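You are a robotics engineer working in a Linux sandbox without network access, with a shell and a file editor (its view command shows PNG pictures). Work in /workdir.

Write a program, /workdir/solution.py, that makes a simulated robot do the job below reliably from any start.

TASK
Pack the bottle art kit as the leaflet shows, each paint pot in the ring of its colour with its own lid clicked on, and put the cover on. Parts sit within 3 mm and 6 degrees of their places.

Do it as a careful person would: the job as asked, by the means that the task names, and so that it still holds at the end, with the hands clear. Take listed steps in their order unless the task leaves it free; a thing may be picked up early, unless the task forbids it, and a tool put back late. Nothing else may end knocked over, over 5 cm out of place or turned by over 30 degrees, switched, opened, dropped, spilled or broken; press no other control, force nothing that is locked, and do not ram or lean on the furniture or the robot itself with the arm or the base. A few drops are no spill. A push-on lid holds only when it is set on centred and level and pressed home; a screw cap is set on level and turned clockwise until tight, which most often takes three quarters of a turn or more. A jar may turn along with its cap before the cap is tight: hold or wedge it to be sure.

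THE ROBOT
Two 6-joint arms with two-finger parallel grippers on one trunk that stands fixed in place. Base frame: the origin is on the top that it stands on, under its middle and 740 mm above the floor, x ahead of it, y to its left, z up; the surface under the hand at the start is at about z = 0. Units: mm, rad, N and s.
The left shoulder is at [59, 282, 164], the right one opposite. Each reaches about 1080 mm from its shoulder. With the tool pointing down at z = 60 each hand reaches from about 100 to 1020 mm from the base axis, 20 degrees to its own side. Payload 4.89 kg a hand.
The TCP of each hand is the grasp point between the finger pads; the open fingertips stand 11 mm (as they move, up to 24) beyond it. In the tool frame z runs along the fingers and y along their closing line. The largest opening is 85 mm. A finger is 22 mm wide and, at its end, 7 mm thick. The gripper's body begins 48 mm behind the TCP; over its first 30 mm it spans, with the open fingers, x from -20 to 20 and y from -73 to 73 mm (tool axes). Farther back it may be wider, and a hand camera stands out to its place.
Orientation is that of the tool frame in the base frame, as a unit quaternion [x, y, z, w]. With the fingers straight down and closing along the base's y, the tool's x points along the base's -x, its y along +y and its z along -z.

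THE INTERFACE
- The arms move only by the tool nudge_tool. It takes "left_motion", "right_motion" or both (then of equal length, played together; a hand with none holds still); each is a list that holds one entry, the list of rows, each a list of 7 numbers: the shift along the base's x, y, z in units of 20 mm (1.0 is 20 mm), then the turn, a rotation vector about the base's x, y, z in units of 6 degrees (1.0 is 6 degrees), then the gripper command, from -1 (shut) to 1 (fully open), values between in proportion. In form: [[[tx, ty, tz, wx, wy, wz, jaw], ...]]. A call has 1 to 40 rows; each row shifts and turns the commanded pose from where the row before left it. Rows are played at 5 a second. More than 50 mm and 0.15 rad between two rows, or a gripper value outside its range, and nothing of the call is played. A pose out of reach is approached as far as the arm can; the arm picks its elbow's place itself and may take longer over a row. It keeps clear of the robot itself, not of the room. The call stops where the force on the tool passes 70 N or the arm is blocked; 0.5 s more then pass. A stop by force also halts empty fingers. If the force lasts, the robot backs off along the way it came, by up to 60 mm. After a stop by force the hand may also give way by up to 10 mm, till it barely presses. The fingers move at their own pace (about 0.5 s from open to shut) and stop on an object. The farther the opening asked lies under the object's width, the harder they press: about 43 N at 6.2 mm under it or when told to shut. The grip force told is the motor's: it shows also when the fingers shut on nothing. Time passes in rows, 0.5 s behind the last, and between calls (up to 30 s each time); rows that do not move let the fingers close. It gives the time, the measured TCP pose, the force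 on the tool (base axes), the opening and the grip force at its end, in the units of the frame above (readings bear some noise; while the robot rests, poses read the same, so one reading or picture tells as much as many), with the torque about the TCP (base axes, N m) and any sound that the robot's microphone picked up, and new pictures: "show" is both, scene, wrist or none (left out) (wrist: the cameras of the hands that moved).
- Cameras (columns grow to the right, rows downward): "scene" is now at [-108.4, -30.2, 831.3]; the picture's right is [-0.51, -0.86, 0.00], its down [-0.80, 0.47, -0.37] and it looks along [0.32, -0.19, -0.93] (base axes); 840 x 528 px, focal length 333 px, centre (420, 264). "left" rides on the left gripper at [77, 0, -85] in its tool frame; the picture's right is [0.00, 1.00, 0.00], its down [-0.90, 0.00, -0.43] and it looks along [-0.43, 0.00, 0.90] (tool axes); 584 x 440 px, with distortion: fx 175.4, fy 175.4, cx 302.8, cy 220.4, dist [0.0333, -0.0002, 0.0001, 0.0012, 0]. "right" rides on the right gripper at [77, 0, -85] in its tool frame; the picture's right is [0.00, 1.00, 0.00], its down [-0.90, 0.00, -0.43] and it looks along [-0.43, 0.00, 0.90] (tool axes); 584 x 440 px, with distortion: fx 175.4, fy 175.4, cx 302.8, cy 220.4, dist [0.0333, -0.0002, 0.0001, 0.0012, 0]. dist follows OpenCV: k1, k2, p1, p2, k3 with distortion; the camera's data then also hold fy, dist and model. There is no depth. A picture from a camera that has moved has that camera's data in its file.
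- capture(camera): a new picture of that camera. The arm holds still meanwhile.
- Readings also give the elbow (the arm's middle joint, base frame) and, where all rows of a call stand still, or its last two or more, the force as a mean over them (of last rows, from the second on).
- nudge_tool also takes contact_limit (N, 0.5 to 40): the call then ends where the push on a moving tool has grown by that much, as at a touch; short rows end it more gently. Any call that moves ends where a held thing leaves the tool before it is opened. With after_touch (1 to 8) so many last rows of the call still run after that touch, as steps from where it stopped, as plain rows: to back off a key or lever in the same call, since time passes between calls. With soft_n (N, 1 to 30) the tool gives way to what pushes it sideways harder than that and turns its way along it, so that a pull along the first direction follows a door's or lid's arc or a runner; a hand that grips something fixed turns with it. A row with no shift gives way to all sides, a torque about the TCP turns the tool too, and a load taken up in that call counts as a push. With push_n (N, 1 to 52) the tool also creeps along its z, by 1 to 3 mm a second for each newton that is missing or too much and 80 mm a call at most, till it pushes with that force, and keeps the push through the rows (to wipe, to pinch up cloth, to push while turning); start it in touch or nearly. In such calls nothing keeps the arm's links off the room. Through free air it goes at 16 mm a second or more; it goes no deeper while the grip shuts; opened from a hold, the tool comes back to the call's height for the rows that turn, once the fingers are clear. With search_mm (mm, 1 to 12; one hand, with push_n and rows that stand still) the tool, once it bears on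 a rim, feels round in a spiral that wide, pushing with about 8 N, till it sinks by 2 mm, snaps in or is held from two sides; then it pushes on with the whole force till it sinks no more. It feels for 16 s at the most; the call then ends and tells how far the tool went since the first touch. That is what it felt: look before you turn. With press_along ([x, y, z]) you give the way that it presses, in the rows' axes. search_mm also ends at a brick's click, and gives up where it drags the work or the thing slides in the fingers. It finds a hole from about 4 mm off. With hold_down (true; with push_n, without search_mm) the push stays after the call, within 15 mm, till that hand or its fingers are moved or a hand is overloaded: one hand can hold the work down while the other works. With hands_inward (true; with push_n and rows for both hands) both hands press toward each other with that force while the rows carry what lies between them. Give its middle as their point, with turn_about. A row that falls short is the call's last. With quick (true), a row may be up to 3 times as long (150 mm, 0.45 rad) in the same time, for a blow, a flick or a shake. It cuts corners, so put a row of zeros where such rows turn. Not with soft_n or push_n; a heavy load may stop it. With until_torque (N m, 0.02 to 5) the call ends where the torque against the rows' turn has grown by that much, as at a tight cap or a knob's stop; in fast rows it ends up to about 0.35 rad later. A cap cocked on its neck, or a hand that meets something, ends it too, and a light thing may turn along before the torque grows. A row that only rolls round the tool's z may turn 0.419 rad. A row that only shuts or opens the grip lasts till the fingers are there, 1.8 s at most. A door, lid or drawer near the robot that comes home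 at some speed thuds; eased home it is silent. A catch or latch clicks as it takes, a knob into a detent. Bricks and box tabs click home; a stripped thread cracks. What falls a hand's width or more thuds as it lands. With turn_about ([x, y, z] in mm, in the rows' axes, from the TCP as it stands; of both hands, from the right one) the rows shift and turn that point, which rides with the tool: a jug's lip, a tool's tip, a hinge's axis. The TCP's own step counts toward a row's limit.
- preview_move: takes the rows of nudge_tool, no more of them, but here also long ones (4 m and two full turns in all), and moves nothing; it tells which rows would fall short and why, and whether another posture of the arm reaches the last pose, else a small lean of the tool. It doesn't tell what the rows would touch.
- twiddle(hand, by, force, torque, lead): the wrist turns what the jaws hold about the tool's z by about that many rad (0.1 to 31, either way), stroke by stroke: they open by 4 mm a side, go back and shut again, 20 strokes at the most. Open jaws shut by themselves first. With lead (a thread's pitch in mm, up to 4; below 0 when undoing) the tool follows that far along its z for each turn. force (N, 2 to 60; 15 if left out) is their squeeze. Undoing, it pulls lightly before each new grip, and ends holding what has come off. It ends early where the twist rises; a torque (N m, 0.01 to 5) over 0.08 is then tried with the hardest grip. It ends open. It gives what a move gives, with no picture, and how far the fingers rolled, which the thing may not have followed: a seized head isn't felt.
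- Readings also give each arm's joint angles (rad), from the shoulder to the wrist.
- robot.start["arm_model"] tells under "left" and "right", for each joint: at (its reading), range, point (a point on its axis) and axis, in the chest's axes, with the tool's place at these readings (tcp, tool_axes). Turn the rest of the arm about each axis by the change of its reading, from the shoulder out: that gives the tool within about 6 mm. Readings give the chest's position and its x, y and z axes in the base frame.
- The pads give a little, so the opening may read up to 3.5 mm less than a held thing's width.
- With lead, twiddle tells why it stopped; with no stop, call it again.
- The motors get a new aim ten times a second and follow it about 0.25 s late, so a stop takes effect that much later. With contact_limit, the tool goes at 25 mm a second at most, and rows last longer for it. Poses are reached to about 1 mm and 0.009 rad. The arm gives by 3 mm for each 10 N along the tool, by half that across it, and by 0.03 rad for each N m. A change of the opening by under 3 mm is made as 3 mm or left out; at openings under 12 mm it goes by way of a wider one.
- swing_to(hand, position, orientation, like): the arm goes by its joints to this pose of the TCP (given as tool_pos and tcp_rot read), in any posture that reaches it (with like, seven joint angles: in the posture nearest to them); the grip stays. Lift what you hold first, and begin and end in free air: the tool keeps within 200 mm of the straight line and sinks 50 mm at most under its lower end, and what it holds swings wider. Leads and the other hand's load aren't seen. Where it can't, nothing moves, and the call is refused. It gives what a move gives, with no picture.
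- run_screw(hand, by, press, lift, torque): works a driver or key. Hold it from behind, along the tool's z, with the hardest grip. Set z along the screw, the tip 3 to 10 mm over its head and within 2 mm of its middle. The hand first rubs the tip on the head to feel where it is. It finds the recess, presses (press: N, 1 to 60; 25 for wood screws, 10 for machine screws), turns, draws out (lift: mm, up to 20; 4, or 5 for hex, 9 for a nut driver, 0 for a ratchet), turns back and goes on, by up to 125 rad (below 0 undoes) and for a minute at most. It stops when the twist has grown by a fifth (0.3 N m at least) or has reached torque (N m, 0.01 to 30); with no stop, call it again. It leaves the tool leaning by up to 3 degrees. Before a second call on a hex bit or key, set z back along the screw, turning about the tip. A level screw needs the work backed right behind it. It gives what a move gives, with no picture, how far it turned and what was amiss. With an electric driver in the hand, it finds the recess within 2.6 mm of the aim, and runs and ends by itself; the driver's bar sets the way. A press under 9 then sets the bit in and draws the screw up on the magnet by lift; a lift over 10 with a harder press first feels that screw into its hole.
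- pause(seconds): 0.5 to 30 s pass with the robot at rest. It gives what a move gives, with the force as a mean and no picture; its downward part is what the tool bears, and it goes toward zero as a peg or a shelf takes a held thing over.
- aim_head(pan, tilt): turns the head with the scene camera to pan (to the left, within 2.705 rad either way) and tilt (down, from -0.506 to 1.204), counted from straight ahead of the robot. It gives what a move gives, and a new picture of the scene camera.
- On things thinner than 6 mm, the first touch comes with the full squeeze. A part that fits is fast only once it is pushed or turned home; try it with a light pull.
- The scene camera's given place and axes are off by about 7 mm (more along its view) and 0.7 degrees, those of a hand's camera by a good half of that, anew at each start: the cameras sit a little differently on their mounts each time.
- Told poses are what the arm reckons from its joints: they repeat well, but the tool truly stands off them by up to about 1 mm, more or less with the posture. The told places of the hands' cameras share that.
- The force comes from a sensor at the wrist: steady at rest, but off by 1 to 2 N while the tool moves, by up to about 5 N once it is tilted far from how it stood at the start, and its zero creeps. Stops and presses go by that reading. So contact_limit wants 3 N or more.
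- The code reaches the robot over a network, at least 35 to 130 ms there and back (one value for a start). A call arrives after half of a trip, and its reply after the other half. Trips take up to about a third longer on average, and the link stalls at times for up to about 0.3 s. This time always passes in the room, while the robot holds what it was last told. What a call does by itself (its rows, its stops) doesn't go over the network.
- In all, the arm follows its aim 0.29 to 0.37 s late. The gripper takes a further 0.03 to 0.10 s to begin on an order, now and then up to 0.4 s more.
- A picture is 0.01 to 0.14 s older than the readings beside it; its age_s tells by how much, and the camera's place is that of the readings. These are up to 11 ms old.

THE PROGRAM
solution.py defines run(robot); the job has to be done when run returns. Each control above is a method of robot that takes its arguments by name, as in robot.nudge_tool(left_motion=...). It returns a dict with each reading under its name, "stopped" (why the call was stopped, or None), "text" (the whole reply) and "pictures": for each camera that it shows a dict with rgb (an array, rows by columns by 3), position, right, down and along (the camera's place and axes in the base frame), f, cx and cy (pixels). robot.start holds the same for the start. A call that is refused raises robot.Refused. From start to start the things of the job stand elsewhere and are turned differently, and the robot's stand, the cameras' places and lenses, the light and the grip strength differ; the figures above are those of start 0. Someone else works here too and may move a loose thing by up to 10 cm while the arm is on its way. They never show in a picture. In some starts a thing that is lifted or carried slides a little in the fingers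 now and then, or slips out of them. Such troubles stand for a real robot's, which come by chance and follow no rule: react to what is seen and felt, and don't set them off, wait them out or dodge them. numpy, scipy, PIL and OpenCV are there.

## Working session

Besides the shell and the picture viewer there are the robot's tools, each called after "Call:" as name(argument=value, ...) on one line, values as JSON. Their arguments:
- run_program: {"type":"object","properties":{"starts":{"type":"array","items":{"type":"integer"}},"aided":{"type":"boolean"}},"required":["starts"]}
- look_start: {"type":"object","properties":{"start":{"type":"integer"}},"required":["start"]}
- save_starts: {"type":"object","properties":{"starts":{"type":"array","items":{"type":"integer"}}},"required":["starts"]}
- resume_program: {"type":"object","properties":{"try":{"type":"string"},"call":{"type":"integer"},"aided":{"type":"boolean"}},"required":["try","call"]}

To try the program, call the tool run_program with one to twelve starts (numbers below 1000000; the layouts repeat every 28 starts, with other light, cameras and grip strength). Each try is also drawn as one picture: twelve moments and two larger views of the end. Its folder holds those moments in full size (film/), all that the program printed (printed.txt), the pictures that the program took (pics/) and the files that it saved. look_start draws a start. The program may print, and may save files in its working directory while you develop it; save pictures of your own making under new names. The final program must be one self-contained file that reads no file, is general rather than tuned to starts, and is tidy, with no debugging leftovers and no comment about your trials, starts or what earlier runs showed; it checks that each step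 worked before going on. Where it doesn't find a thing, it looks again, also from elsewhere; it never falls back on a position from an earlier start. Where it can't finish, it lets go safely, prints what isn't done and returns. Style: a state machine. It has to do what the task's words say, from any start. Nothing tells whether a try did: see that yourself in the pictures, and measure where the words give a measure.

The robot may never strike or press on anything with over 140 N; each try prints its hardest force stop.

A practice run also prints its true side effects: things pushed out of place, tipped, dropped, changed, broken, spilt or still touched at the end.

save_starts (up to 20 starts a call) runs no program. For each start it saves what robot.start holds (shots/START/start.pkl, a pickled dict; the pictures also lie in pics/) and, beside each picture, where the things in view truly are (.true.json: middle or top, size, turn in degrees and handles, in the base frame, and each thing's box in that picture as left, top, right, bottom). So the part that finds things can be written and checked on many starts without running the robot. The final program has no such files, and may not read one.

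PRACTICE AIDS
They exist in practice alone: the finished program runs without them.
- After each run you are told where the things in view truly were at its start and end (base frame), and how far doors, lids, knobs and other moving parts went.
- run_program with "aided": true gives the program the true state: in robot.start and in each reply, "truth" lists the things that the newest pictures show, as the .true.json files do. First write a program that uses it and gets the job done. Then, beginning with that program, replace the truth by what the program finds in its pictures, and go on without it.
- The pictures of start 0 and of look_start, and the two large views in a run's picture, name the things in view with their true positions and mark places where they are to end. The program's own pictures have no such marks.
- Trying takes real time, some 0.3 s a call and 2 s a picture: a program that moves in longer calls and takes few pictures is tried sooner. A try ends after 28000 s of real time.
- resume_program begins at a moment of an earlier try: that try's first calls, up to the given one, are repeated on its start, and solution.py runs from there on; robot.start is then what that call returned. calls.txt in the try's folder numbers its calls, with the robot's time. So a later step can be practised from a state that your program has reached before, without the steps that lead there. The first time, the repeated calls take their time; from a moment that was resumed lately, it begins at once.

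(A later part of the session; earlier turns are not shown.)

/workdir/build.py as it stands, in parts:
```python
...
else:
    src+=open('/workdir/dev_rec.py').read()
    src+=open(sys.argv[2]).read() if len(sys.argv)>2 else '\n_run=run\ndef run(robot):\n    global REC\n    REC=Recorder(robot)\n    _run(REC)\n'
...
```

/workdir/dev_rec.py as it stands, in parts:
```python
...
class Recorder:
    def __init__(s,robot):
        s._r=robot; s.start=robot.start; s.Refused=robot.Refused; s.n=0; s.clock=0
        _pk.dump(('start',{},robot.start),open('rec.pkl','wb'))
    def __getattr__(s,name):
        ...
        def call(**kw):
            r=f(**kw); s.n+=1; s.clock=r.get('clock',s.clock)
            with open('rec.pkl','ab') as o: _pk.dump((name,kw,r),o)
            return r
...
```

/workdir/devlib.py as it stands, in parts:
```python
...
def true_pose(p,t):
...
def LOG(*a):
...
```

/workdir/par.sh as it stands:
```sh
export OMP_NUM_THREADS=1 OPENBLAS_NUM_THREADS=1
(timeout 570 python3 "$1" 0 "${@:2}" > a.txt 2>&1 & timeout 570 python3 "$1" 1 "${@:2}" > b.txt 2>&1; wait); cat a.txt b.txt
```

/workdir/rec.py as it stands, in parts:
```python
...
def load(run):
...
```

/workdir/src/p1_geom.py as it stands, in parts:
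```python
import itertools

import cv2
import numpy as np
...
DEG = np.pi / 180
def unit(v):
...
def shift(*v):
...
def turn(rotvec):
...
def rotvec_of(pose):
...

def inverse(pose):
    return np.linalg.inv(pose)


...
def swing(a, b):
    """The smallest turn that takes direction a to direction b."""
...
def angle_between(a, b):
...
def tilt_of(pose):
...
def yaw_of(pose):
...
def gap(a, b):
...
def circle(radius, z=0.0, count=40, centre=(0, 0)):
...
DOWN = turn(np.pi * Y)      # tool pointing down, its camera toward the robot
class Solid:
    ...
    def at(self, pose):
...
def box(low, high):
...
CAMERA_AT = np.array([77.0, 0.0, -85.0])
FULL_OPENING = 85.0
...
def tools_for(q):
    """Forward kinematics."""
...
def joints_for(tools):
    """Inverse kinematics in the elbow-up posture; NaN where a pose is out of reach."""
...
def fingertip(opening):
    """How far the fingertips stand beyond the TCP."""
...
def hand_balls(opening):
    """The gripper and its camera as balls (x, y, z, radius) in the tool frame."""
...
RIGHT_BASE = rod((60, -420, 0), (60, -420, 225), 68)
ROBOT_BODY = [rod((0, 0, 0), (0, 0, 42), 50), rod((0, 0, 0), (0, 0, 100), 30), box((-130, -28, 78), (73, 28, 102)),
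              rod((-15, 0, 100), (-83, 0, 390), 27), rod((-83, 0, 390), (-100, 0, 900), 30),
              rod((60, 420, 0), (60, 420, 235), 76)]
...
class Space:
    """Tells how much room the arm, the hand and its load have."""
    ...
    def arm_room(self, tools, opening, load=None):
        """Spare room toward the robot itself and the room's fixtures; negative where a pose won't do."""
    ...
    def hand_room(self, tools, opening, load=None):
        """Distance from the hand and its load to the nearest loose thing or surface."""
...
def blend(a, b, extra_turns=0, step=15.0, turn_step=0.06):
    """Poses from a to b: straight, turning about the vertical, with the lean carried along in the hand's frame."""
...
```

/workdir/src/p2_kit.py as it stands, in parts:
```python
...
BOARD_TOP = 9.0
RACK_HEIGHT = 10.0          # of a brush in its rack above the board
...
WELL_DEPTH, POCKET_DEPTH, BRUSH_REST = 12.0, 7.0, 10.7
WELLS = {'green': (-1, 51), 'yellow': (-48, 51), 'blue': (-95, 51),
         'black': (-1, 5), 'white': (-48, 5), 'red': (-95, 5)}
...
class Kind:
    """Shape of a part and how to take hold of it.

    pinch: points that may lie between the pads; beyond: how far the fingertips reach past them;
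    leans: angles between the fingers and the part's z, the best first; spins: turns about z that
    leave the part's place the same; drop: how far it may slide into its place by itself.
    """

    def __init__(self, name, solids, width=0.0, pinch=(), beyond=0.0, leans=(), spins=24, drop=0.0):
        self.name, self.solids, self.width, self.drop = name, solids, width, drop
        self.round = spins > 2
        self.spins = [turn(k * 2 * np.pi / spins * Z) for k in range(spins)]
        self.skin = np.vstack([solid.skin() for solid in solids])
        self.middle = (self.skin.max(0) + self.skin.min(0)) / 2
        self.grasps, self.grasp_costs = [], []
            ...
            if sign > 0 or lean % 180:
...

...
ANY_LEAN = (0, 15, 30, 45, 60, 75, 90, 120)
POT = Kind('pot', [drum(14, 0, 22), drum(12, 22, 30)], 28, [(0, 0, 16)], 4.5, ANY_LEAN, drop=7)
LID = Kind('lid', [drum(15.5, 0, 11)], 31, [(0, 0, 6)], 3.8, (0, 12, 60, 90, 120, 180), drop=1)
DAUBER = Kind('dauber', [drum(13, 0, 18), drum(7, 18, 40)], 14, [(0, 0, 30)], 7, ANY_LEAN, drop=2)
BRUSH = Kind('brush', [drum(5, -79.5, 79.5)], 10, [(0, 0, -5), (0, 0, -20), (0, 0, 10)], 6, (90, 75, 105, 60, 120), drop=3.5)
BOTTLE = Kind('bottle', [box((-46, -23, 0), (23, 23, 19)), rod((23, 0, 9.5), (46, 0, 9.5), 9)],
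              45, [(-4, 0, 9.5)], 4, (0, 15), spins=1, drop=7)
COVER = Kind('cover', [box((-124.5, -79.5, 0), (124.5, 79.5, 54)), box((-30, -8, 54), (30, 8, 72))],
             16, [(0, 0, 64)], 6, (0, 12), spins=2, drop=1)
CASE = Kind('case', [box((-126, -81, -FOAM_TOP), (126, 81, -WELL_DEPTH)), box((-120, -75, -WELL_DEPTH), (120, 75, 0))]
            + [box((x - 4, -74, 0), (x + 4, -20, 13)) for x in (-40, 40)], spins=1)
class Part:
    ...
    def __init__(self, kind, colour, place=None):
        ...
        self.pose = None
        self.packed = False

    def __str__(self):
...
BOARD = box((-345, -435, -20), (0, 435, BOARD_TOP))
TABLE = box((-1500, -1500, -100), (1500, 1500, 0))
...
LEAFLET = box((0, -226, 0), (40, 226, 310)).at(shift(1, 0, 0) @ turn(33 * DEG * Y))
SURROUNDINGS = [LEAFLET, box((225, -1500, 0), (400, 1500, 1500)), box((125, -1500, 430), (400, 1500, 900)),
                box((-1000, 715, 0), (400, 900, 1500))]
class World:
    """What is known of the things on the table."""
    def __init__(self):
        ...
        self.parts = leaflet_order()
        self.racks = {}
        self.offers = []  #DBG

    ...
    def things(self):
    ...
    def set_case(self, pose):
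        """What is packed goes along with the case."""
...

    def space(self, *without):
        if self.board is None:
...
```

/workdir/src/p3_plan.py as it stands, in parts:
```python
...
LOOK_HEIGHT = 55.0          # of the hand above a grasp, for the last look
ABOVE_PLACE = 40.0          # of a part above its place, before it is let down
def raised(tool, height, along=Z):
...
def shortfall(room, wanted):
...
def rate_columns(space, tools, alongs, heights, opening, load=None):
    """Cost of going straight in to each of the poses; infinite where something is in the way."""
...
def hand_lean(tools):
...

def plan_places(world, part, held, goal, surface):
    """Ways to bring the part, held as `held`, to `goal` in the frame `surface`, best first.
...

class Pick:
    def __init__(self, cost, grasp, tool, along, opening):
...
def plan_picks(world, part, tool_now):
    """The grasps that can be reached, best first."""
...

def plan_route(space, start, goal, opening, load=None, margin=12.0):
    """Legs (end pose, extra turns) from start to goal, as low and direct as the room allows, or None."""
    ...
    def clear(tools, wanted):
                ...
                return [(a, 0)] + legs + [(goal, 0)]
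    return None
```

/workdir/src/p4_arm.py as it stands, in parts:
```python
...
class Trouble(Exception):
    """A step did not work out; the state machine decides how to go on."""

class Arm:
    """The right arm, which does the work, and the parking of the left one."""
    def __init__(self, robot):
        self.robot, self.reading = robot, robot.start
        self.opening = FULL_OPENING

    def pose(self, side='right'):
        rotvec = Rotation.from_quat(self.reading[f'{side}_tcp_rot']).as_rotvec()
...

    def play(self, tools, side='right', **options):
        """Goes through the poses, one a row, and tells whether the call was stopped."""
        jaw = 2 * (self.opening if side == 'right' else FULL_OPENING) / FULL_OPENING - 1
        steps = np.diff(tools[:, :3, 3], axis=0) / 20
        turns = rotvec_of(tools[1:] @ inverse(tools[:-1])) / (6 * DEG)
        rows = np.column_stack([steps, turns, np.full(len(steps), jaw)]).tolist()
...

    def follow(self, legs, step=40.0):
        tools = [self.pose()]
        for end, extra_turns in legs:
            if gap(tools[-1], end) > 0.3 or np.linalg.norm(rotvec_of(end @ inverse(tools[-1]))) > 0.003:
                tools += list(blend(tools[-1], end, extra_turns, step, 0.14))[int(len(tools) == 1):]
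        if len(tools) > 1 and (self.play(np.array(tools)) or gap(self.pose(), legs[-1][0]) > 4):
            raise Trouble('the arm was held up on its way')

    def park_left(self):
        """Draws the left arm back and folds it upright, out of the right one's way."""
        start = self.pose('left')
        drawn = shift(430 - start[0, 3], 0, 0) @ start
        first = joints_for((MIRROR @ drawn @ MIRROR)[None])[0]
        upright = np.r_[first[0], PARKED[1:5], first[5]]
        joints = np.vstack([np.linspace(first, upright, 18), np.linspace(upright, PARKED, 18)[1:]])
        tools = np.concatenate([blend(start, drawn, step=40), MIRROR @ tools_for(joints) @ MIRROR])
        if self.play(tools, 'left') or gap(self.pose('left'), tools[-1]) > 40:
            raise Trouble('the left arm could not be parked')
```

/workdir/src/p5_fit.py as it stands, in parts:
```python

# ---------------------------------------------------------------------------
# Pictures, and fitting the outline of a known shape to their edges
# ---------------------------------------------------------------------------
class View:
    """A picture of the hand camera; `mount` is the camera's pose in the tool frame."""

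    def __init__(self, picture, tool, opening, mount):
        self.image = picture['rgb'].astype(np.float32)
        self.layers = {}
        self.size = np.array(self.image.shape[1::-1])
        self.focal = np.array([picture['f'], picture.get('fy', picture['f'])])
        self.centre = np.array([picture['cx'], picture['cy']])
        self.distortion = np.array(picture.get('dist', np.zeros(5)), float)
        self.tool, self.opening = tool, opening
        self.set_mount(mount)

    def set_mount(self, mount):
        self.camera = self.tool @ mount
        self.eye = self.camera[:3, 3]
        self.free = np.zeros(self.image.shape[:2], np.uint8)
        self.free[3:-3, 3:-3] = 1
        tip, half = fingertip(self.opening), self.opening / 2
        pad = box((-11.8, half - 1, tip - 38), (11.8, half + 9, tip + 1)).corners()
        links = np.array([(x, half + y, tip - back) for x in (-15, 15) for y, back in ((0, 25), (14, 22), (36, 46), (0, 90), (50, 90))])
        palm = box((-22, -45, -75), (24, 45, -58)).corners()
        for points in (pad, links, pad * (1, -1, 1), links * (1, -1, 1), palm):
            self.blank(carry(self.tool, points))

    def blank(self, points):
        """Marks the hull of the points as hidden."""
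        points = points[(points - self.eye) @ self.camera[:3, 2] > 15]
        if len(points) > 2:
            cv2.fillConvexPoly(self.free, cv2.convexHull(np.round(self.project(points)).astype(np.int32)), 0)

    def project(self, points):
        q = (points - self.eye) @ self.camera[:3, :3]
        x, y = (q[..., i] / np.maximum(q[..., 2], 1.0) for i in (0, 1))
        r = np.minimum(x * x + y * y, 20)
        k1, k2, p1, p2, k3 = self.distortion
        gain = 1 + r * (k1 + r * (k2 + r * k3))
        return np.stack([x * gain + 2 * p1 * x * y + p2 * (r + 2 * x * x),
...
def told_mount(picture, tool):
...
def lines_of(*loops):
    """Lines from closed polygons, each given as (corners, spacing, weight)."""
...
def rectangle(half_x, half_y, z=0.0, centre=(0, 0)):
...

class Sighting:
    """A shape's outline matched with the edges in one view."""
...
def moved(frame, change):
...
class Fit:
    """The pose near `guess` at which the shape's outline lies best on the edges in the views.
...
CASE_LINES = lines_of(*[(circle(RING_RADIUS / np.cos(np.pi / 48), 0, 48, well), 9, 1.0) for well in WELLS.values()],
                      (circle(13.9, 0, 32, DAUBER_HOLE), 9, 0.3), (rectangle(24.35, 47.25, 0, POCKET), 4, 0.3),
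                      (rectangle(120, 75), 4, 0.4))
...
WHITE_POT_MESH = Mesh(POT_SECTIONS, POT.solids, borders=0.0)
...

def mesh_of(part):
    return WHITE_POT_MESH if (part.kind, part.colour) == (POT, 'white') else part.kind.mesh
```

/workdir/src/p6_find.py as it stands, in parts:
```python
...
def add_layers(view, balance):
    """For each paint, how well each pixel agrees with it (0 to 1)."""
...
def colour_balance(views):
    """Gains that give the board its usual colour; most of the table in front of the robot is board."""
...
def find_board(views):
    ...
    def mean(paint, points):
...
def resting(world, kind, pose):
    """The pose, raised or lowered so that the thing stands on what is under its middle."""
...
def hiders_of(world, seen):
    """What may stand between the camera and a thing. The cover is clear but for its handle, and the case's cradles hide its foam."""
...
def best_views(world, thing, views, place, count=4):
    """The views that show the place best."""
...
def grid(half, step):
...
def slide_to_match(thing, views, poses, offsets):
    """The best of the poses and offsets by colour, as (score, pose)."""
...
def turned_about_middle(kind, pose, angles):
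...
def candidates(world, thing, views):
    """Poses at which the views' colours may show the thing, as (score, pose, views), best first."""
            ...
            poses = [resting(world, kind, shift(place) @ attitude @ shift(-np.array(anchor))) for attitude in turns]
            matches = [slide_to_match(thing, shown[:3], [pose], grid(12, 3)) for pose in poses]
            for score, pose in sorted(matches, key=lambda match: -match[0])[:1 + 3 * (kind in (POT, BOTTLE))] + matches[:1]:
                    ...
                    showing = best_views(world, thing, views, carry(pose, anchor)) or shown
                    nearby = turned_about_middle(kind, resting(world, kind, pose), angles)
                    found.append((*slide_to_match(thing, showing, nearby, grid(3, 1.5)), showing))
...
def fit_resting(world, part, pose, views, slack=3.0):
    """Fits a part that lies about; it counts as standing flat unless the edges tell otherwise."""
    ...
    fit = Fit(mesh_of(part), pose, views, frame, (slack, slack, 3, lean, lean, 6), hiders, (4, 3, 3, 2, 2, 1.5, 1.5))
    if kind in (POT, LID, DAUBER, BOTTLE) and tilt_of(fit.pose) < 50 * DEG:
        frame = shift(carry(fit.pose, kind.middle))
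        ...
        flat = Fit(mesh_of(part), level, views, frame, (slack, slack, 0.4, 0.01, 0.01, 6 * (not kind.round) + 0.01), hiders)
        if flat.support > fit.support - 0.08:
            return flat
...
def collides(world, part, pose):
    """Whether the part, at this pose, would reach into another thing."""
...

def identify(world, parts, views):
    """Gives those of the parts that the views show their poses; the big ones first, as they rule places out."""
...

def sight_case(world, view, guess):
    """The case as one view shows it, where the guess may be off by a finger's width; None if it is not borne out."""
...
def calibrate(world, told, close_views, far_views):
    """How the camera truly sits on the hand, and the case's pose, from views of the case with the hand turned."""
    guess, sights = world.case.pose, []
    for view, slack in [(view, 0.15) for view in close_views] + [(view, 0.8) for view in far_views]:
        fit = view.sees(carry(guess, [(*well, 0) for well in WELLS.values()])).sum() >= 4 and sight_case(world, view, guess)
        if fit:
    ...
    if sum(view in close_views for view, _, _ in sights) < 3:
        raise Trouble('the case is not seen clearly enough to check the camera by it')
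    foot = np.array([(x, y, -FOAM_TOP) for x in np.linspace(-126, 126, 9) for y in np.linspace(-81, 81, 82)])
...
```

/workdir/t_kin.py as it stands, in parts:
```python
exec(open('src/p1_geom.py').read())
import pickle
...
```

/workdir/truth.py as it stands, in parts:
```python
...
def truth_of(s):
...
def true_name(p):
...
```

```bash
cd /workdir; python3 - <<'E'
import pickle,glob,re,numpy as np
for f in sorted(glob.glob('/workdir/runs/00[789]*/log.pkl')):
    L=pickle.load(open(f,'rb'))
    for x in L:
        r=[y for y in (x if isinstance(x,(tuple,list)) else [x]) if isinstance(y,dict) and 'text' in y]
        for y in r:
            t=y['text']
            if 'heard' in t or y.get('stopped'): print(f[14:24],y.get('stopped'),[l for l in t.splitlines() if not l.startswith(('left','right','chest','head ','clock'))])
E
ls runs/008_start2; cat runs/008_start2/calls.txt | tail -22; grep -n "push_n" -B3 -A6 xlib.py body.py | head -70
```

```text
calls.txt
film
film.png
log.pkl
log.txt
pics
printed.txt
solution.py
82 75.0 s nudge_tool
83 75.8 s nudge_tool
84 76.7 s nudge_tool
85 77.5 s nudge_tool
86 78.7 s nudge_tool
87 78.8 s capture
88 79.7 s nudge_tool
89 80.5 s nudge_tool
90 82.4 s nudge_tool
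91 82.5 s capture
92 84.2 s nudge_tool
93 85.8 s nudge_tool
94 87.4 s nudge_tool
95 89.1 s nudge_tool
96 90.7 s nudge_tool
97 92.3 s nudge_tool
98 94.0 s nudge_tool
99 95.6 s nudge_tool
100 97.3 s nudge_tool
101 97.3 s capture
102 100.0 s nudge_tool
103 100.0 s capture
body.py-5-    still(b,h,J(12)); b.go(h,[313,-80,85],DOWN)
body.py-6-    rel(b,h,[0,0,-16],8,contact_limit=4); LOG('touch',brief(b,h))
body.py-7-    for f in (10,15,20,25,30,35,40,45,52):
body.py:8:        still(b,h,b.jaw[h],n=5,push_n=f)
body.py-9-    tru(b,h,'yellow kit pot','yellow kit pot lid')
body.py-10-    b.go(h,[313,-80,110],DOWN); tru(b,h,'yellow kit pot','yellow kit pot lid','kit case')
body.py-11-    # dauber
body.py-12-    pick(b,h,[382,-194],33,14,under=14); tru(b,h,'sponge dauber')
body.py-13-    for dx,dy in ((2,0),(0,2),(0,0)):
body.py-14-        b.go(h,[290+dx,-170+dy,84],DOWN); fine(b,h,[290+dx,-170+dy,82],.4)
--
body.py-33-    b.go(h,[373,-406,150],Rz(89)@DOWN,jaw=J(34)); b.go(h,[373,-406,90],Rz(89)@DOWN,step=15); still(b,h,-1); b.go(h,[373,-406,160],Rz(89)@DOWN,step=10); still(b,h,-1); tru(b,h,'clear kit cover')
body.py-34-    b.go(h,[262,-128,160],R1,step=20); tru(b,h,'clear kit cover'); b.go(h,[262,-128,120],R1,step=10); fine(b,h,[262,-128,118],.4); tru(b,h,'clear kit cover')
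body.py-35-    rel(b,h,[0,0,-30],15,contact_limit=5); LOG('cover',brief(b,h)); tru(b,h,'clear kit cover')
body.py:36:    for f in (5,10,20): still(b,h,-1,n=5,push_n=f)
body.py-37-    still(b,h,J(30)); rel(b,h,[0,0,60],4); tru(b,h,'clear kit cover','kit case')
body.py-38-    b.save()
```

```bash
cd /workdir; grep -h -i -E "heard|touch|stop" runs/00[789]_start2/log.txt | cut -c1-330 | head -24; cat runs/009_start2/log.txt | cut -c1-260 | tail -62
```

```text
STOP stopped in row 5 (right hand): the force on the tool changed by as much as was asked; the 
STOP stopped in row 5 (right hand): the force on the tool changed by as much as was asked; the 
STOP stopped in row 13 (right hand): the force on the tool changed by as much as was asked; the
STOP stopped in row 5 (right hand): the force on the tool changed by as much as was asked; the 
STOP stopped in row 6 (right hand): the force on the tool changed by as much as was asked; the 
STOP stopped in row 6 (right hand): the force on the tool changed by as much as was asked; the 
STOP stopped in row 7 (right hand): the force on the tool changed by as much as was asked; the 
STOP stopped in row 10 (right hand): the force on the tool changed by as much as was asked; the
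STOP stopped in row 11 (right hand): the force on the tool changed by as much as was asked; the
STOP stopped in row 11 (right hand): the force on the tool changed by as much as was asked; the
STOP stopped in row 13 (right hand): the force on the tool changed by as much as was asked; the
touch t 89.2 p [312.9, -80.1, 76.5] F [-0.6, 0.2, 1.1] M [-0.03, -0.06, -0.01] w 12.4 g 0.1 
still -0.7176470588235294 t 95.7 p [313.7, -79.5, 74.2] F [-3.2, -2.6, 23.9] M [-0.02, 0.04, 0.01] w 12.8 g 1.2 heard: snap
STOP stopped in row 1 (right hand): the held thing left the tool; the commanded pose is now the
dauber 0 2 t 118.5 p [290.7, -168.3, 76.5] F [0.4, -0.8, -0.2] M [0.06, 0.01, -0.01] w 14.0 g 38.5 
   TRUE sponge dauber [290.0, -168.0, 48.0] yaw 163.0 tilt 0 [28.0, 68.0]
right goal [ 290. -170.   84.] err [0.1 0.6 0.9] [ 0.5 -0.3  0. ] q [0.421, -0.209, 0.0, 2.485, 2.283, 1.567, 0.421] F [-0.3, -0.2, -0.5] w 14.0 38.6
  fine 5 [-0.3 -0.3 -0.5]
dauber 0 0 t 126.5 p [289.9, -170.1, 73.6] F [0.4, 0.1, -0.4] M [0.06, -0.12, 0.01] w 14.0 g 38.6 
   TRUE sponge dauber [290.0, -170.0, 45.0] yaw 163.0 tilt 1 [25.0, 66.0]
still -0.2941176470588235 t 128.0 p [289.9, -170.1, 73.8] F [-0.3, -0.1, -0.3] M [0.04, -0.03, 0.01] w 30.4 g 0.0 
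right goal [ 290. -170.  110.] err [-0.5 -0.4  0.1] [0.  0.2 0. ] q [0.421, -0.265, 0.0, 2.436, 2.169, 1.569, 0.419] F [0.9, -0.1, -0.7] w 30.4 0.1
   TRUE sponge dauber [291.0, -170.0, 38.0] yaw 165.0 tilt 0 [18.0, 58.0]
right goal [457.  68. 100.] err [-0.2  0.7 -0.8] [-0.5  0.1  0.1] q [0.675, 0.447, 0.0, 1.676, 2.115, 1.576, 0.712] F [-0.2, -0.5, 0.2] w 61.6 0.1
right goal [457.   68.   33.5] err [-0.5 -0.7  0.2] [0.1 0.1 0.1] q [0.672, 0.532, 0.0, 1.745, 2.278, 1.569, 0.707] F [-0.1, -0.3, 0.0] w 61.6 0.1
still -0.17647058823529416 t 134.4 p [456.6, 67.3, 34.1] F [0.1, -0.3, 0.9] M [0.02, -0.03, 0.03] w 45.2 g 32.8 
right goal [457.  68. 100.] err [ 0.2 -0.2 -0.2] [0.1 0.1 0.1] q [0.672, 0.442, 0.0, 1.684, 2.126, 1.569, 0.707] F [-0.1, 0.5, -1.0] w 45.2 33.1
lifted t 136.0 p [457.2, 67.8, 99.8] F [-0.1, 0.5, -1.0] M [-0.08, -0.02, -0.01] w 45.2 g 33.1 
   TRUE practice bottle [450.0, 68.0, 84.0] yaw 89.0 tilt 0 [74.0, 94.0]
right goal [ 380. -100.  120.] err [0.8 0.3 0.8] [ 0.3  0.2 -0.1] q [0.482, 0.03, 0.0, 2.157, 2.187, 1.566, -1.052] F [-0.1, 0.3, -0.6] w 45.2 32.6
right goal [ 275. -218.  100.] err [0.7 0.3 0. ] [0.2 0.1 0.2] q [0.279, -0.4, 0.0, 2.546, 2.145, 1.567, -2.866] F [0.3, 0.6, -0.9] w 45.2 32.6
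   TRUE practice bottle [283.0, -218.0, 84.0] yaw -89.0 tilt 1 [74.0, 95.0]
right goal [ 275. -218.   60.] err [-0.5 -0.2  0.6] [-0.  -0.2  0.1] q [0.283, -0.298, 0.0, 2.621, 2.328, 1.573, -2.861] F [-0.2, 0.0, -0.4] w 45.2 32.5
  fine 5 [0.5 0.4 0.2]
   TRUE practice bottle [283.0, -218.0, 43.0] yaw -89.0 tilt 0 [33.0, 53.0]
bottle t 150.5 p [275.7, -217.9, 51.9] F [-0.3, -0.1, 0.7] M [0.06, -0.03, 0.02] w 45.2 g 32.4 
   TRUE practice bottle [283.0, -218.0, 36.0] yaw -89.0 tilt 0 [26.0, 46.0]
still 0.22352941176470598 t 152.0 p [274.7, -217.6, 51.8] F [-0.6, 0.0, 0.0] M [0.02, -0.1, 0.01] w 52.0 g 0.1 
   TRUE kit case [263.0, -127.0, 26.0] yaw -90.0 tilt 0 [9.0, 43.0]
   TRUE practice bottle [283.0, -218.0, 33.0] yaw -89.0 tilt 0 [23.0, 42.0]
right goal [ 300. -300.  130.] err [-0.4  0.4 -0.8] [ 0.2 -0.  -0.1] q [-0.063, -0.574, 0.0, 2.536, 1.963, 1.567, -1.63] F [-0.7, 0.9, -0.4] w 52.0 0.1
right goal [ 272. -392.  100.] err [-0.1 -0.2  0. ] [ 0.2 -0.1  0. ] q [-0.552, -0.815, 0.0, 2.679, 1.866, 1.567, -2.121] F [0.1, 0.6, -0.5] w 25.9 0.0
right goal [ 272.  -392.    43.1] err [ 6.1 -0.3 33.7] [-0.  -2.3  0.2] q [-0.557, -0.778, 0.0, 2.745, 1.998, 1.55, -2.129] F [5.3, 6.5, 38.6] w 28.8 7.1
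still -1.0 t 161.1 p [271.9, -391.9, 61.4] F [0.0, 0.6, 0.1] M [-0.06, 0.03, 0.02] w 0.0 g 29.0 
right goal [ 272. -392.  100.] err [ 0.  -0.6  0.9] [-0.2  0.  -0.3] q [-0.545, -0.812, 0.0, 2.677, 1.868, 1.573, -2.11] F [0.2, 0.1, -0.8] w 0.0 30.0
lifted t 162.6 p [272.0, -392.6, 100.9] F [0.2, 0.1, -0.8] M [0.0, 0.02, 0.0] w 0.0 g 30.0 
   TRUE purple kit brush [272.0, -397.0, 24.0] yaw -90.0 tilt 9 [18.0, 30.0]
right goal [ 300. -200.  100.] err [ 0.1  0.6 -1.1] [-0.3  0.2  0.2] q [0.323, -0.281, 0.0, 2.482, 2.196, 1.574, -1.25] F [0.5, 0.8, -0.5] w 0.0 29.2
right goal [ 202. -127.  100.] err [-0.8 -0.5  1.1] [ 0.2 -0.2  0.2] q [0.696, -0.297, 0.0, 2.489, 2.197, 1.571, -0.876] F [0.2, -0.2, -0.8] w 0.0 29.4
right goal [ 202. -127.   72.] err [ 0.8 -0.3 -0.7] [-0.1  0.4 -0.4] q [0.689, -0.215, 0.0, 2.529, 2.307, 1.567, -0.873] F [0.0, 0.2, 0.1] w 0.0 30.1
  fine 1 [-0.3  0.   0.7]
   TRUE purple kit brush [272.0, -397.0, 24.0] yaw -90.0 tilt 9 [18.0, 30.0]
brush t 169.7 p [202.0, -126.6, 54.5] F [-0.4, 0.0, 0.4] M [0.01, -0.07, -0.01] w 0.0 g 29.9 
   TRUE purple kit brush [272.0, -397.0, 24.0] yaw -90.0 tilt 9 [18.0, 30.0]
still -0.5764705882352941 t 171.2 p [201.9, -126.6, 54.3] F [-0.3, 0.2, 0.1] M [-0.03, -0.05, 0.01] w 18.0 g 0.1 
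   TRUE kit case [263.0, -127.0, 26.0] yaw -90.0 tilt 0 [9.0, 43.0]
   TRUE purple kit brush [272.0, -397.0, 24.0] yaw -90.0 tilt 9 [18.0, 30.0]
right goal [ 373. -406.  150.] err [0.9 0.1 0.1] [ 0.2 -0.2  0.2] q [-0.4, -0.426, 0.0, 2.414, 1.991, 1.567, -1.955] F [0.2, 0.2, -0.2] w 34.0 0.0
right goal [ 373. -406.   90.] err [-0.4  0.2  0.3] [-0.  -0.3  0. ] q [-0.398, -0.314, 0.0, 2.532, 2.222, 1.569, -1.953] F [-0.1, 0.1, -0.4] w 34.0 0.0
still -1 t 178.2 p [372.4, -405.7, 90.6] F [-1.7, -0.3, 3.9] M [0.39, 0.38, 0.19] w 16.0 g 39.3 
right goal [ 373. -406.  160.] err [ 0.4  0.2 -0.2] [ 0.   0.2 -0.5] q [-0.396, -0.435, 0.0, 2.391, 1.955, 1.571, -1.943] F [-0.3, 0.3, -3.1] w 16.0 39.2
still -1 t 181.5 p [373.4, -405.8, 159.8] F [-0.3, 0.1, -2.8] M [-0.02, -0.04, -0.02] w 16.0 g 38.9 
   TRUE clear kit cover [373.0, -406.0, 114.0] yaw 89.0 tilt 0 [77.0, 150.0]
right goal [ 262. -128.  160.] err [ 0.5  0.3 -0.8] [-0.1  0.2  0.4] q [0.578, -0.295, 0.0, 2.311, 2.012, 1.569, -1.0] F [0.2, -0.4, -2.6] w 16.0 39.0
   TRUE clear kit cover [262.0, -128.0, 114.0] yaw 90.0 tilt 0 [77.0, 150.0]
right goal [ 262. -128.  120.] err [ 0.2 -0.5  0.5] [ 0.1 -0.4 -0.1] q [0.579, -0.239, 0.0, 2.389, 2.157, 1.574, -0.991] F [-0.1, 0.4, -2.0] w 16.0 39.5
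  fine 1 [ 0.4  0.3 -0.3]
   TRUE clear kit cover [263.0, -128.0, 72.0] yaw 90.0 tilt 0 [36.0, 108.0]
cover t 190.7 p [262.7, -128.0, 99.8] F [-0.6, 0.6, -2.0] M [-0.07, -0.07, -0.01] w 16.0 g 39.3 
   TRUE clear kit cover [263.0, -128.0, 54.0] yaw 90.0 tilt 0 [18.0, 90.0]
still -1 t 192.4 p [262.7, -127.9, 99.6] F [-1.0, -0.8, 3.8] M [0.18, 0.06, 0.04] w 16.0 g 38.5 
still -1 t 194.0 p [262.7, -127.9, 99.6] F [-1.8, -1.3, 6.5] M [0.15, 0.04, 0.03] w 16.0 g 38.9 
still -1 t 195.7 p [262.7, -127.9, 99.6] F [-3.6, -2.5, 15.7] M [0.06, -0.11, 0.09] w 16.0 g 38.8 
still -0.2941176470588235 t 197.7 p [262.6, -127.9, 99.6] F [-0.5, 0.5, 0.2] M [-0.05, -0.08, 0.0] w 30.4 g 0.0 
   TRUE kit case [263.0, -127.0, 26.0] yaw -90.0 tilt 0 [9.0, 43.0]
   TRUE clear kit cover [262.0, -128.0, 54.0] yaw 90.0 tilt 0 [18.0, 90.0]
```

```bash
cd /workdir; python3 - <<'E'
# ---- kit
s=open('src/p2_kit.py').read()
s=s.replace("""    leave the part's place the same; drop: how far it may slide into its place by itself.
""","""    leave the part's place the same; entry: how far above its place it meets that place's rim;
    drop: how far it may slide into its place by itself.
""")
s=s.replace("spins=24, drop=0.0):\n        self.name, self.solids, self.width, self.drop = name, solids, width, drop","spins=24, entry=WELL_DEPTH, drop=0.0):\n        self.name, self.solids, self.width, self.entry, self.drop = name, solids, width, entry, drop")
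s=s.replace("(0, 12, 60, 90, 120, 180), drop=1)","(0, 12, 60, 90), entry=7.2, drop=1)")
s=s.replace("(90, 75, 105, 60, 120), drop=3.5)","(90, 75, 105, 60, 120), entry=7, drop=3.5)")
s=s.replace("spins=1, drop=7)","spins=1, entry=POCKET_DEPTH, drop=4.5)")
s=s.replace("ANY_LEAN, drop=7)","ANY_LEAN, drop=6)")
s=s.replace("        self.packed = False\n","        self.packed = self.clicked = False\n")
s=s.replace("""        self.racks = {}
""","""        self.racks = []
        self.surveyed = False
""")
s=s.replace("""SURROUNDINGS = [""","""CLOTHS = [box((-345, 480, 0), (0, 700, 45)), box((-345, -700, 0), (0, -480, 45))]
SURROUNDINGS = [""")
s=s[:s.index("    def space(self")]+'''    def note_racks(self):
        """A brush that lies above the board lies in a rack."""
        for brush in self.things():
            if brush.kind is BRUSH and brush.pose[2, 3] > BOARD_TOP + RACK_HEIGHT:
                frame = shift(*brush.pose[:2, 3], BOARD_TOP) @ swing(X, unit(brush.pose[:3, 2] * (1, 1, 0)))
                self.racks += [box((x - 5, -12, 0), (x + 5, 12, 20)).at(frame) for x in (-45, 35)]

    def space(self, *without):
        if self.board is None:
            fixed = [solid.at(shift(485, 0, 0)) for solid in SURROUNDINGS[1:3]]
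        else:
            fixed = [solid.at(self.board) for solid in SURROUNDINGS]
        if not self.surveyed:
            return Space(ROBOT_BODY + fixed, [TABLE.at(shift(0, 0, 85))])
        loose = [TABLE] + [solid.at(self.board) for solid in [BOARD] + CLOTHS] + self.racks
        loose += [solid for thing in self.things() if thing not in without for solid in thing.solids()]
        return Space(ROBOT_BODY + fixed, loose)

    def offset(self, part):
        """How far the part is from its place: sideways and upward in mm, and in degrees."""
        place = self.case.pose @ part.place
        away = (part.middle() - carry(place, part.kind.middle)) @ self.case.pose[:3, :3]
        if part.kind.round:
            angle = angle_between(part.pose[:3, 2], place[:3, 2])
        else:
            angle = min(angle_of(inverse(place @ spin) @ part.pose) for spin in part.kind.spins)
        return np.hypot(*away[:2]), away[2], angle / DEG
'''
open('src/p2_kit.py','w').write(s)
s=open('src/p1_geom.py').read()
s=s.replace('''def inverse(pose):''','''def angle_of(pose):
    return np.linalg.norm(rotvec_of(pose), axis=-1)


def inverse(pose):''')
s=s.replace("import itertools\n","import itertools\nfrom collections import Counter\n")
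open('src/p1_geom.py','w').write(s)

# ---- planning
s=open('src/p3_plan.py').read()
a=s.index('def plan_places'); b=s.index('class Pick')
s=s[:a]+'''def plan_places(world, part, held, goal, surface, most_drop, near=None):
    """Ways to bring the part, held as `held`, to `goal` in the frame `surface`, best first.

    Each is (cost, tool pose with the part in its place, height above that at which to let go).
    """
    kind, up = part.kind, surface[:3, 2]
    tools = np.array([surface @ goal @ spin @ inverse(held) for spin in kind.spins])
    opening = kind.width + 5
    lowest = carry(inverse(surface) @ tools, hand_balls(opening)[:, :3])[..., 2].min(1)
    drops = np.maximum(1.6 - lowest, 0)
    usable = drops <= most_drop
    if not usable.any():
        return []
    tools, drops = tools[usable], drops[usable]
    releases = np.array([raised(tool, drop, up) for tool, drop in zip(tools, drops)])
    cost = rate_columns(world.space(part), releases, up, (0, 4.5, 18, ABOVE_PLACE + 15), opening, carry(held, kind.skin))
    cost += drops / 3 + hand_lean(tools) / 15
    rings = carry(world.case.pose, (*np.mean(list(WELLS.values()), 0), 0))
    cost += np.linalg.norm(carry(tools, CAMERA_AT[None])[:, 0, :2] - rings[:2], axis=1) / 100
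    if near is not None:
        cost += angle_of(tools @ inverse(near)) / DEG / 4
    return [(cost[i], tools[i], drops[i]) for i in np.argsort(cost) if np.isfinite(cost[i])]


'''+s[b:]
a=s.index('def plan_route')
s=s[:a]+'''class Transfer:
    """A part's way to its place in the case or, if a spot is given, to that pose on the board."""

    def __init__(self, world, part, spot=None):
        self.world, self.part, self.spot = world, part, spot
        self.entry = part.kind.entry if spot is None else 0.0
        self.pick = None

    def surface(self):
        return self.world.case.pose if self.spot is None else shift(0, 0, BOARD_TOP)

    def goal(self):
        return self.world.case.pose @ self.part.place if self.spot is None else self.spot

    def places(self, held, near=None):
        surface = self.surface()
        most_drop = self.part.kind.drop if self.spot is None else 1.0
        return plan_places(self.world, self.part, held, inverse(surface) @ self.goal(), surface, most_drop, near)

    def plan(self, picks):
        """Chooses the pick that serves best for both ends; tells whether there is one."""
        best, costs = np.inf, {}
        for pick in picks:
            if pick.cost >= best:
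                break
            held = inverse(pick.grasp)
            key = tuple(np.round(held[:3, 2 * self.part.kind.round:], 1).ravel() + 0.0)
            if key not in costs:
                costs[key] = min([cost for cost, _, _ in self.places(held)], default=np.inf)
            if pick.cost + costs[key] < best:
                best, self.pick = pick.cost + costs[key], pick
        return self.pick is not None


def standing(kind, yaw, tilt=0.0):
    """The attitude of a part that rests on the board with its middle above the origin."""
    attitude = turn(yaw * Z) @ turn(tilt * Y) @ shift(-kind.middle)
    return raised(attitude, BOARD_TOP - carry(attitude, kind.skin)[:, 2].min())


def free_spots(world, part, attitude, near, room=30.0, apart=25.0):
    """Poses on the board at which the part has room around it, the nearest to `near` first."""
    spots = carry(world.board, [(x, y, 0) for x in range(-315, -25, 10) for y in range(-405, 406, 10)])
    others = [thing for thing in world.things() if thing is not part]
    skin = carry(attitude, part.kind.skin)
    solids = [solid for thing in others for solid in thing.solids()] + world.racks + world.space().fixed + [RIGHT_BASE]
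    cores = np.array([thing.middle() for thing in others] + [rack.pose[:3, 3] for rack in world.racks])
    rooms = [solid.distance(spots[:, None] + skin).min(1) for solid in solids]
    rooms += [solid.at(attitude).distance(cores - spots[:, None]).min(1) for solid in part.kind.solids]
    rooms = np.min(rooms, 0)
    cost = np.linalg.norm(spots[:, :2] - near[:2], axis=1) / 100 + 5 * shortfall(rooms, room)
    chosen = []
    for i in np.argsort(cost):
        if rooms[i] > 4 and all(np.linalg.norm(spots[i] - other) >= apart for other in chosen):
            chosen.append(spots[i])
            yield shift(spots[i]) @ attitude


def handy_spots(world, part, lying_too=True):
    """Where to set a part down so as to take it anew: upright if it can stand, else lying."""
    kind, near = part.kind, np.array([300.0, part.pose[1, 3] / 2, 0])
    if kind is COVER:
        attitudes, near = [standing(kind, yaw_of(part.pose) + k * 30 * DEG) for k in (0, 1, -1, 3)], np.array([420.0, -400, 0])
    elif kind is BOTTLE:
        attitudes = [standing(kind, k * 90 * DEG) for k in range(4)]
    else:
        attitudes = [standing(kind, 0)] * (kind is not BRUSH)
        attitudes += [standing(kind, k * 90 * DEG, 90 * DEG) for k in range(4)] * (lying_too and kind is not LID)
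    for attitude in attitudes:
        yield from itertools.islice(free_spots(world, part, attitude, near, 45, 50), 5)


def supposing(part, pose, question):
    """The answer to the question if the part were at the pose."""
    true_pose, part.pose = part.pose, pose
    try:
        return question()
    finally:
        part.pose = true_pose


def plan_transfer(world, part, tool, stages=2):
    """The next transfer that brings the part on toward its place, by way of the board if it must."""
    picks = plan_picks(world, part, tool)
    direct = Transfer(world, part)
    if direct.plan(picks):
        return direct
    for spot in handy_spots(world, part, stages > 1) if picks and stages else ():
        staged = Transfer(world, part, spot)
        if staged.plan(picks) and supposing(part, spot, lambda: plan_transfer(world, part, tool, min(stages - 1, int(tilt_of(spot) > 1)))):
            return staged
    return None


def plan_clearing(world, part, tool):
    """A transfer that takes a loose neighbour out of the part's way."""
    def distance(other):
        return min(solid.distance(carry(part.pose, part.kind.skin)).min() for solid in other.solids())

    def opens_up():
        return plan_transfer(world, part, tool, 1)

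    loose = [other for other in world.parts if other is not part and other.pose is not None and not other.packed]
    for other in sorted(loose, key=distance)[:3]:
        picks = plan_picks(world, other, tool)
        if picks and supposing(other, None, opens_up):
            lying = other.kind.round and tilt_of(other.pose) > 1
            attitude = standing(other.kind, np.arctan2(*other.pose[1::-1, 2 * lying]), 90 * DEG * lying)
            away = other.middle() + 25 * unit(other.middle() - part.middle())
            for spot in itertools.islice(free_spots(world, other, attitude, away, 8 if other.kind is COVER else 30, 15), 25):
                clearing = Transfer(world, other, spot)
                if supposing(other, spot, lambda: plan_picks(world, part, tool) and opens_up()) and clearing.plan(picks):
                    return clearing
    return None


def plan_slide(world):
    """How to slide the case, if at all, so that the hand has room to put the long parts and the cover on."""
    def has_room(case_pose):
        bare = World()
        bare.board, bare.surveyed, bare.case.pose = world.board, True, case_pose
        return all(any(Transfer(bare, part).places(inverse(grasp)) for grasp in part.kind.grasps[::3])
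                   for part in bare.parts if part.kind in (BOTTLE, BRUSH, COVER))

    case = world.case
    if has_room(case.pose):
        return None
    others = [solid for thing in world.things() if thing is not case and not thing.packed for solid in thing.solids()] + world.racks
    outline = carry(case.pose, np.vstack([solid.skin(8) for solid in CASE.solids[:2]]))
    for length, angle in itertools.product((20, 30, 40), (0, 30, -30, 60, -60, 90, -90)):
        step = carry(turn(angle * DEG * Z), length * X)
        if min(solid.distance(outline + step).min() for solid in others) > 6 and has_room(shift(0.7 * step) @ case.pose):
            return step
    return None


'''+s[a:]
open('src/p3_plan.py','w').write(s)

# ---- arm
s=open('src/p4_arm.py').read()
s=s.replace("        self.opening = FULL_OPENING\n","        self.opening = FULL_OPENING\n        self.heard_click = False\n")
s=s.replace("""**options)
            if self.reading['stopped']:
""","""**options)
            self.heard_click |= any('heard' in line and ('snap' in line or 'click' in line) for line in self.reading['text'].splitlines())
            LOG('  call', REC.n, self.pose()[:3, 3], 'F', self.force, 'w', self.width, (self.reading['stopped'] or '')[:90], [l for l in self.reading['text'].splitlines() if 'heard' in l]) if self.reading['stopped'] or 'heard' in self.reading['text'] else 0  #DBG
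            if self.reading['stopped']:
""")
a=s.index('    def follow'); b=s.index('    def park_left')
s=s[:a]+'''    def follow(self, legs, step=40.0):
        """Moves through free air along legs (end pose, extra turns), pausing for a row at each corner."""
        tools = [self.pose()]
        for end, extra_turns in legs:
            if gap(tools[-1], end) > 0.3 or angle_of(end @ inverse(tools[-1])) > 0.003:
                tools += list(blend(tools[-1], end, extra_turns, step, 0.14))[int(len(tools) == 1):]
        if len(tools) > 1 and (self.play(np.array(tools)) or gap(self.pose(), legs[-1][0]) > 4):
            raise Trouble('the arm was held up on its way')

    def feel(self, stages, limit):
        """Moves through stages (end pose, mm a row), but no farther than a touch; tells whether it touched."""
        tools = [self.pose()]
        for end, step in stages:
            tools += list(blend(tools[-1], end, 0, step, 0.05))[1:]
        return self.play(np.array(tools), contact_limit=limit)

    def stay(self, rows=1, **options):
        return self.play(np.array([self.pose()] * (rows + 1)), **options)

    def set_opening(self, opening):
        self.opening = opening
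        self.stay()

    def withdraw(self, height, along=Z):
        """Draws back in a straight line, also out of a press."""
        goal = raised(self.pose(), height, along)
        for _ in range(3):
            self.play(blend(self.pose(), goal, 0, 14))
            if gap(self.pose(), goal) < 3:
                return
        raise Trouble('the hand does not come free')

'''+s[b:]
open('src/p4_arm.py','w').write(s)

# ---- fit
s=open('src/p5_fit.py').read()
s=s.replace('''class Sighting:''','''class Compound:
    def __init__(self, *shapes):
        self.shapes = shapes

    def outline(self, eye):
        return [np.concatenate(column) for column in zip(*(shape.outline(eye) for shape in self.shapes))]


class Sighting:''')
s=s[:s.index('def mesh_of')].rstrip()+'''
COVER_OUTLINE = Compound(COVER.mesh, lines_of((rectangle(123.5, 78.5, 50.7), 5, 0.3)))


def outline_of(part):
    if part.kind is COVER:
        return COVER_OUTLINE
    return WHITE_POT_MESH if (part.kind, part.colour) == (POT, 'white') else part.kind.mesh
'''
open('src/p5_fit.py','w').write(s)

# ---- find
s=open('src/p6_find.py').read().replace('mesh_of','outline_of')
s=s.replace("""            matches = [slide_to_match(thing, shown[:3], [pose], grid(12, 3)) for pose in poses]""","""            offsets = np.vstack([grid(12, 3) - height * Z for height in ((0, RACK_HEIGHT) if kind is BRUSH else (0,))])
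            matches = [slide_to_match(thing, shown[:3], [pose], offsets) for pose in poses]""")
s=s.replace("nearby = turned_about_middle(kind, resting(world, kind, pose), angles)","nearby = turned_about_middle(kind, pose if kind is BRUSH else resting(world, kind, pose), angles)")
s=s.replace("""    if kind in (POT, LID, DAUBER, BOTTLE) and tilt_of(fit.pose) < 50 * DEG:""","""    if kind is not BRUSH and tilt_of(fit.pose) < 50 * DEG:""")
s=s.replace("if flat.support > fit.support - 0.08:","if flat.support > fit.support - (0.03 if kind is COVER else 0.08):")
a=s.index('def identify'); b=s.index('def sight_case')
s=s[:a]+'''def fit_seated(world, part, pose, views):
    """Fits a part that sits in a seat of the case, where it has little play sideways."""
    frame = shift(carry(pose, part.kind.middle)) @ turn(rotvec_of(world.case.pose))
    spread = {BRUSH: (3, 0.7, 0.7, 0.01, 1, 1), BOTTLE: (1, 1, 2, 2, 1.5, 1.5), COVER: (1.5, 1.5, 2, 1, 1, 1)}.get(part.kind, (0.5, 0.5, 2, 1, 1, 0.01))
    return Fit(outline_of(part), pose, views, frame, spread, hiders_of(world, part))


def seats(world, part):
    """The seats of the case in which the part may have come to sit."""
    if part.kind is POT:
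        return [world.case.pose @ shift(*well, -WELL_DEPTH) for colour, well in WELLS.items() if not world.part(POT, colour).packed]
    return [world.case.pose @ part.place] if part.kind is not LID or world.part(POT, part.colour).packed else []


def identify(world, parts, views):
    """Gives those of the parts that the views show their poses; the big ones first, as they rule places out."""
    for kinds in ((COVER,), (BOTTLE, BRUSH), (POT, LID), (DAUBER,)):
        offers = []
        for part in (part for part in parts if part.kind in kinds):
            fits = [(fit_resting(world, part, pose, shown), shown, False)
                    for _, pose, shown in candidates(world, part, views)[:24 if part.colour == 'white' else 8]]
            for seat in seats(world, part) if world.surveyed else ():
                shown = best_views(world, part, views, carry(seat, part.kind.middle) + 10 * Z)
                fits += [(fit_seated(world, part, seat, shown), shown, True)] if shown else []
            offers += [(slide_to_match(part, shown, [fit.pose], grid(0, 1))[0] + 0.2 * seated, fit.support, part, fit.pose, seated)
                       for fit, shown, seated in fits]
        world.offers += offers  #DBG
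        for colour, support, part, pose, seated in sorted(offers, key=lambda offer: -offer[0] - 1.5 * offer[1]):
            if part.pose is None and colour > 0.2 and support > 0.5 + 0.15 * seated and (seated or not collides(world, part, pose)):
                part.pose = pose
                LOG('found', str(part), colour, support, part.middle(), 'tilt', tilt_of(pose) / DEG, seated, TRUE(part))  #DBG


'''+s[b:]
s+='''

# ---------------------------------------------------------------------------
# Keeping track of things that have been found
# ---------------------------------------------------------------------------
def track_case(world, view):
    """Brings the case's pose up to date; tells whether the view bears it out."""
    case = world.case
    fit = Fit(CASE_LINES, case.pose, [view], case.pose, (1.5, 1.5, 1, 1, 1, 1), hiders_of(world, case), (2.5, 2, 1.5, 1.5))
    if fit.support < 0.8:
        farther = sight_case(world, view, case.pose)
        fit = farther if farther and farther.support > fit.support + 0.05 else fit
    LOG('  case', fit.support, fit.length, (lambda d: np.r_[d[:3, 3], rotvec_of(d) / DEG])(inverse(case.pose) @ fit.pose))  #DBG
    if fit.support > 0.65:
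        world.set_case(fit.pose)
    return fit.support > 0.65


def refit(world, part, view):
    """A loose part's pose as one more view shows it, as (borne out, fit)."""
    pose = slide_to_match(part, [view], [part.pose], grid(6, 1.5))[1]
    frame = shift(part.middle())
    lean = 0.01 if tilt_of(part.pose) < 0.5 * DEG else 1.5
    spread = (2.5, 2.5, 0.4 + lean / 3, lean, lean, 0.01 if part.kind.round and tilt_of(part.pose) < 0.5 * DEG else 3)
    fits = [Fit(outline_of(part), guess, [view], frame, spread, hiders_of(world, part)) for guess in (part.pose, pose)]
    fit = fits[fits[1].support > fits[0].support + 0.03]
    colour = slide_to_match(part, [view], [fit.pose], grid(0, 1))[0]
    return fit.support + colour / 2 > 0.62, fit


def measure_held(world, part, view, held):
    """How the part sits in the hand that took it as `held`, and whether it has slid since; None if it is not seen."""
    frame = view.tool @ shift(0, 0, fingertip(part.kind.width) - 6)
    pose, hiders = view.tool @ held, hiders_of(world, part)
    firm = Fit(outline_of(part), pose, [view], frame, (0.4, 0.15, 0.7, 0.2, 0.5, 0.4), hiders, (2.5, 2, 1.5, 1.5))
    slides = np.array([x * frame[:3, 0] + z * frame[:3, 2] for x in (-3, 0, 3) for z in np.arange(-4, 13, 1.0)])
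    swung = [moved(frame, np.r_[0, 0, 0, 0, angle * DEG, 0]) @ pose for angle in (0, -10, 10, -20, 20)]
    guesses = [pose, slide_to_match(part, [view], swung[:1], slides)[1], slide_to_match(part, [view], swung, slides)[1]]
    slid = max((Fit(outline_of(part), guess, [view], frame, (1.5, 0.15, 4, 0.2, 6, 0.6), hiders) for guess in guesses),
               key=lambda fit: fit.support)
    has_slid = slid.support > firm.support + 0.08
    LOG('  held', firm.support, firm.length, firm.change * (1, 1, 1, 57, 57, 57), '| loose', slid.support, (lambda d: np.r_[d[:3, 3], rotvec_of(d) / DEG])(inverse(frame) @ slid.pose @ inverse(pose) @ frame), 'SLID' * int(has_slid))  #DBG
    fit = slid if has_slid else firm
    return (inverse(view.tool) @ fit.pose if fit.support > 0.4 else None), has_slid
'''
open('src/p6_find.py','w').write(s)
E
cat > src/p7_job.py <<'E'


# ---------------------------------------------------------------------------
# The job, as a state machine: each state does one step, checks it and returns the next state
# ---------------------------------------------------------------------------
# Places (x, y) above which the camera looks the table over, and those for a wider search.
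SURVEY = [(390, -480), (390, -270), (390, -60), (390, 130), (390, 300), (250, 280), (110, 240), (20, 230), (25, 130),
          (110, 60), (250, 100), (250, -150), (110, -130), (250, -400)]
OUTSKIRTS = [(250, -560), (400, -600), (470, -400), (470, 280), (380, 420), (200, 400), (-20, 270), (-20, 140), (30, -170), (140, -270)]
SURVEY_HEIGHT, SEARCH_HEIGHT = 170.0, 125.0
TOUCH = 4.0                 # N: what counts as a touch
MOST_TRIES, MOST_SETBACKS = 14, 25


class Job:
    def __init__(self, robot):
        self.robot, self.arm, self.world = robot, Arm(robot), World()
        self.mount = told_mount(robot.start['pictures']['right'], self.arm.pose())
        self.balance = np.ones(3, np.float32)
        self.views = []             # of the latest survey or search
        self.part = None            # the part in work
        self.transfer = None
        self.taken = self.held = None       # the part's pose in the tool frame: as it was taken, as last seen
        self.last_seen = {}         # where lost things were
        self.tries = Counter()
        self.audited = False

    # -- helpers
    def count(self, key, most, problem):
        self.tries[key] += 1
        if self.tries[key] > most:
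            raise Stuck(problem)

    def look(self):
        view = View(self.robot.capture(camera='right')['pictures']['right'], self.arm.pose(), self.arm.width, self.mount)
        add_layers(view, self.balance)
        return view

    def route(self, goal):
        if self.held is None:
            return plan_route(self.world.space(), self.arm.pose(), goal, max(self.arm.opening, self.arm.width))
        kind = self.part.kind
        return plan_route(self.world.space(self.part), self.arm.pose(), goal, kind.width, carry(self.held, kind.skin))

    def go(self, goals):
        """Goes to the first of the goals to which a way is free, and returns its number, or None."""
        for number, goal in enumerate(goals):
            legs = self.route(goal)
            if legs:
                self.arm.follow(legs, 40 if self.held is None else 28)
                return number
        return None

    def look_from(self, places, height, yaw=0.0):
        """Views from above those of the places that can be reached, with the hand turned to about that yaw."""
        views = []
        self.arm.opening = FULL_OPENING
        for x, y in places:
            tools = np.array([shift(x, y, height) @ turn((yaw + more * DEG) * Z) @ DOWN @ shift(-CAMERA_AT[0], 0, 0)
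                              for more in (0, 30, -30, 60, -60, 90, -90, 135, -135, 180)])
            if self.go(tools[self.world.space().arm_room(tools, FULL_OPENING) > 0][:3]) is not None:
                views.append(self.look())
        return views

    def lose(self, thing):
        LOG('LOST', str(thing))  #DBG
        self.last_seen[thing] = thing.middle()
        if thing is not self.world.case:
            thing.pose, thing.packed = None, False

    def holding(self):
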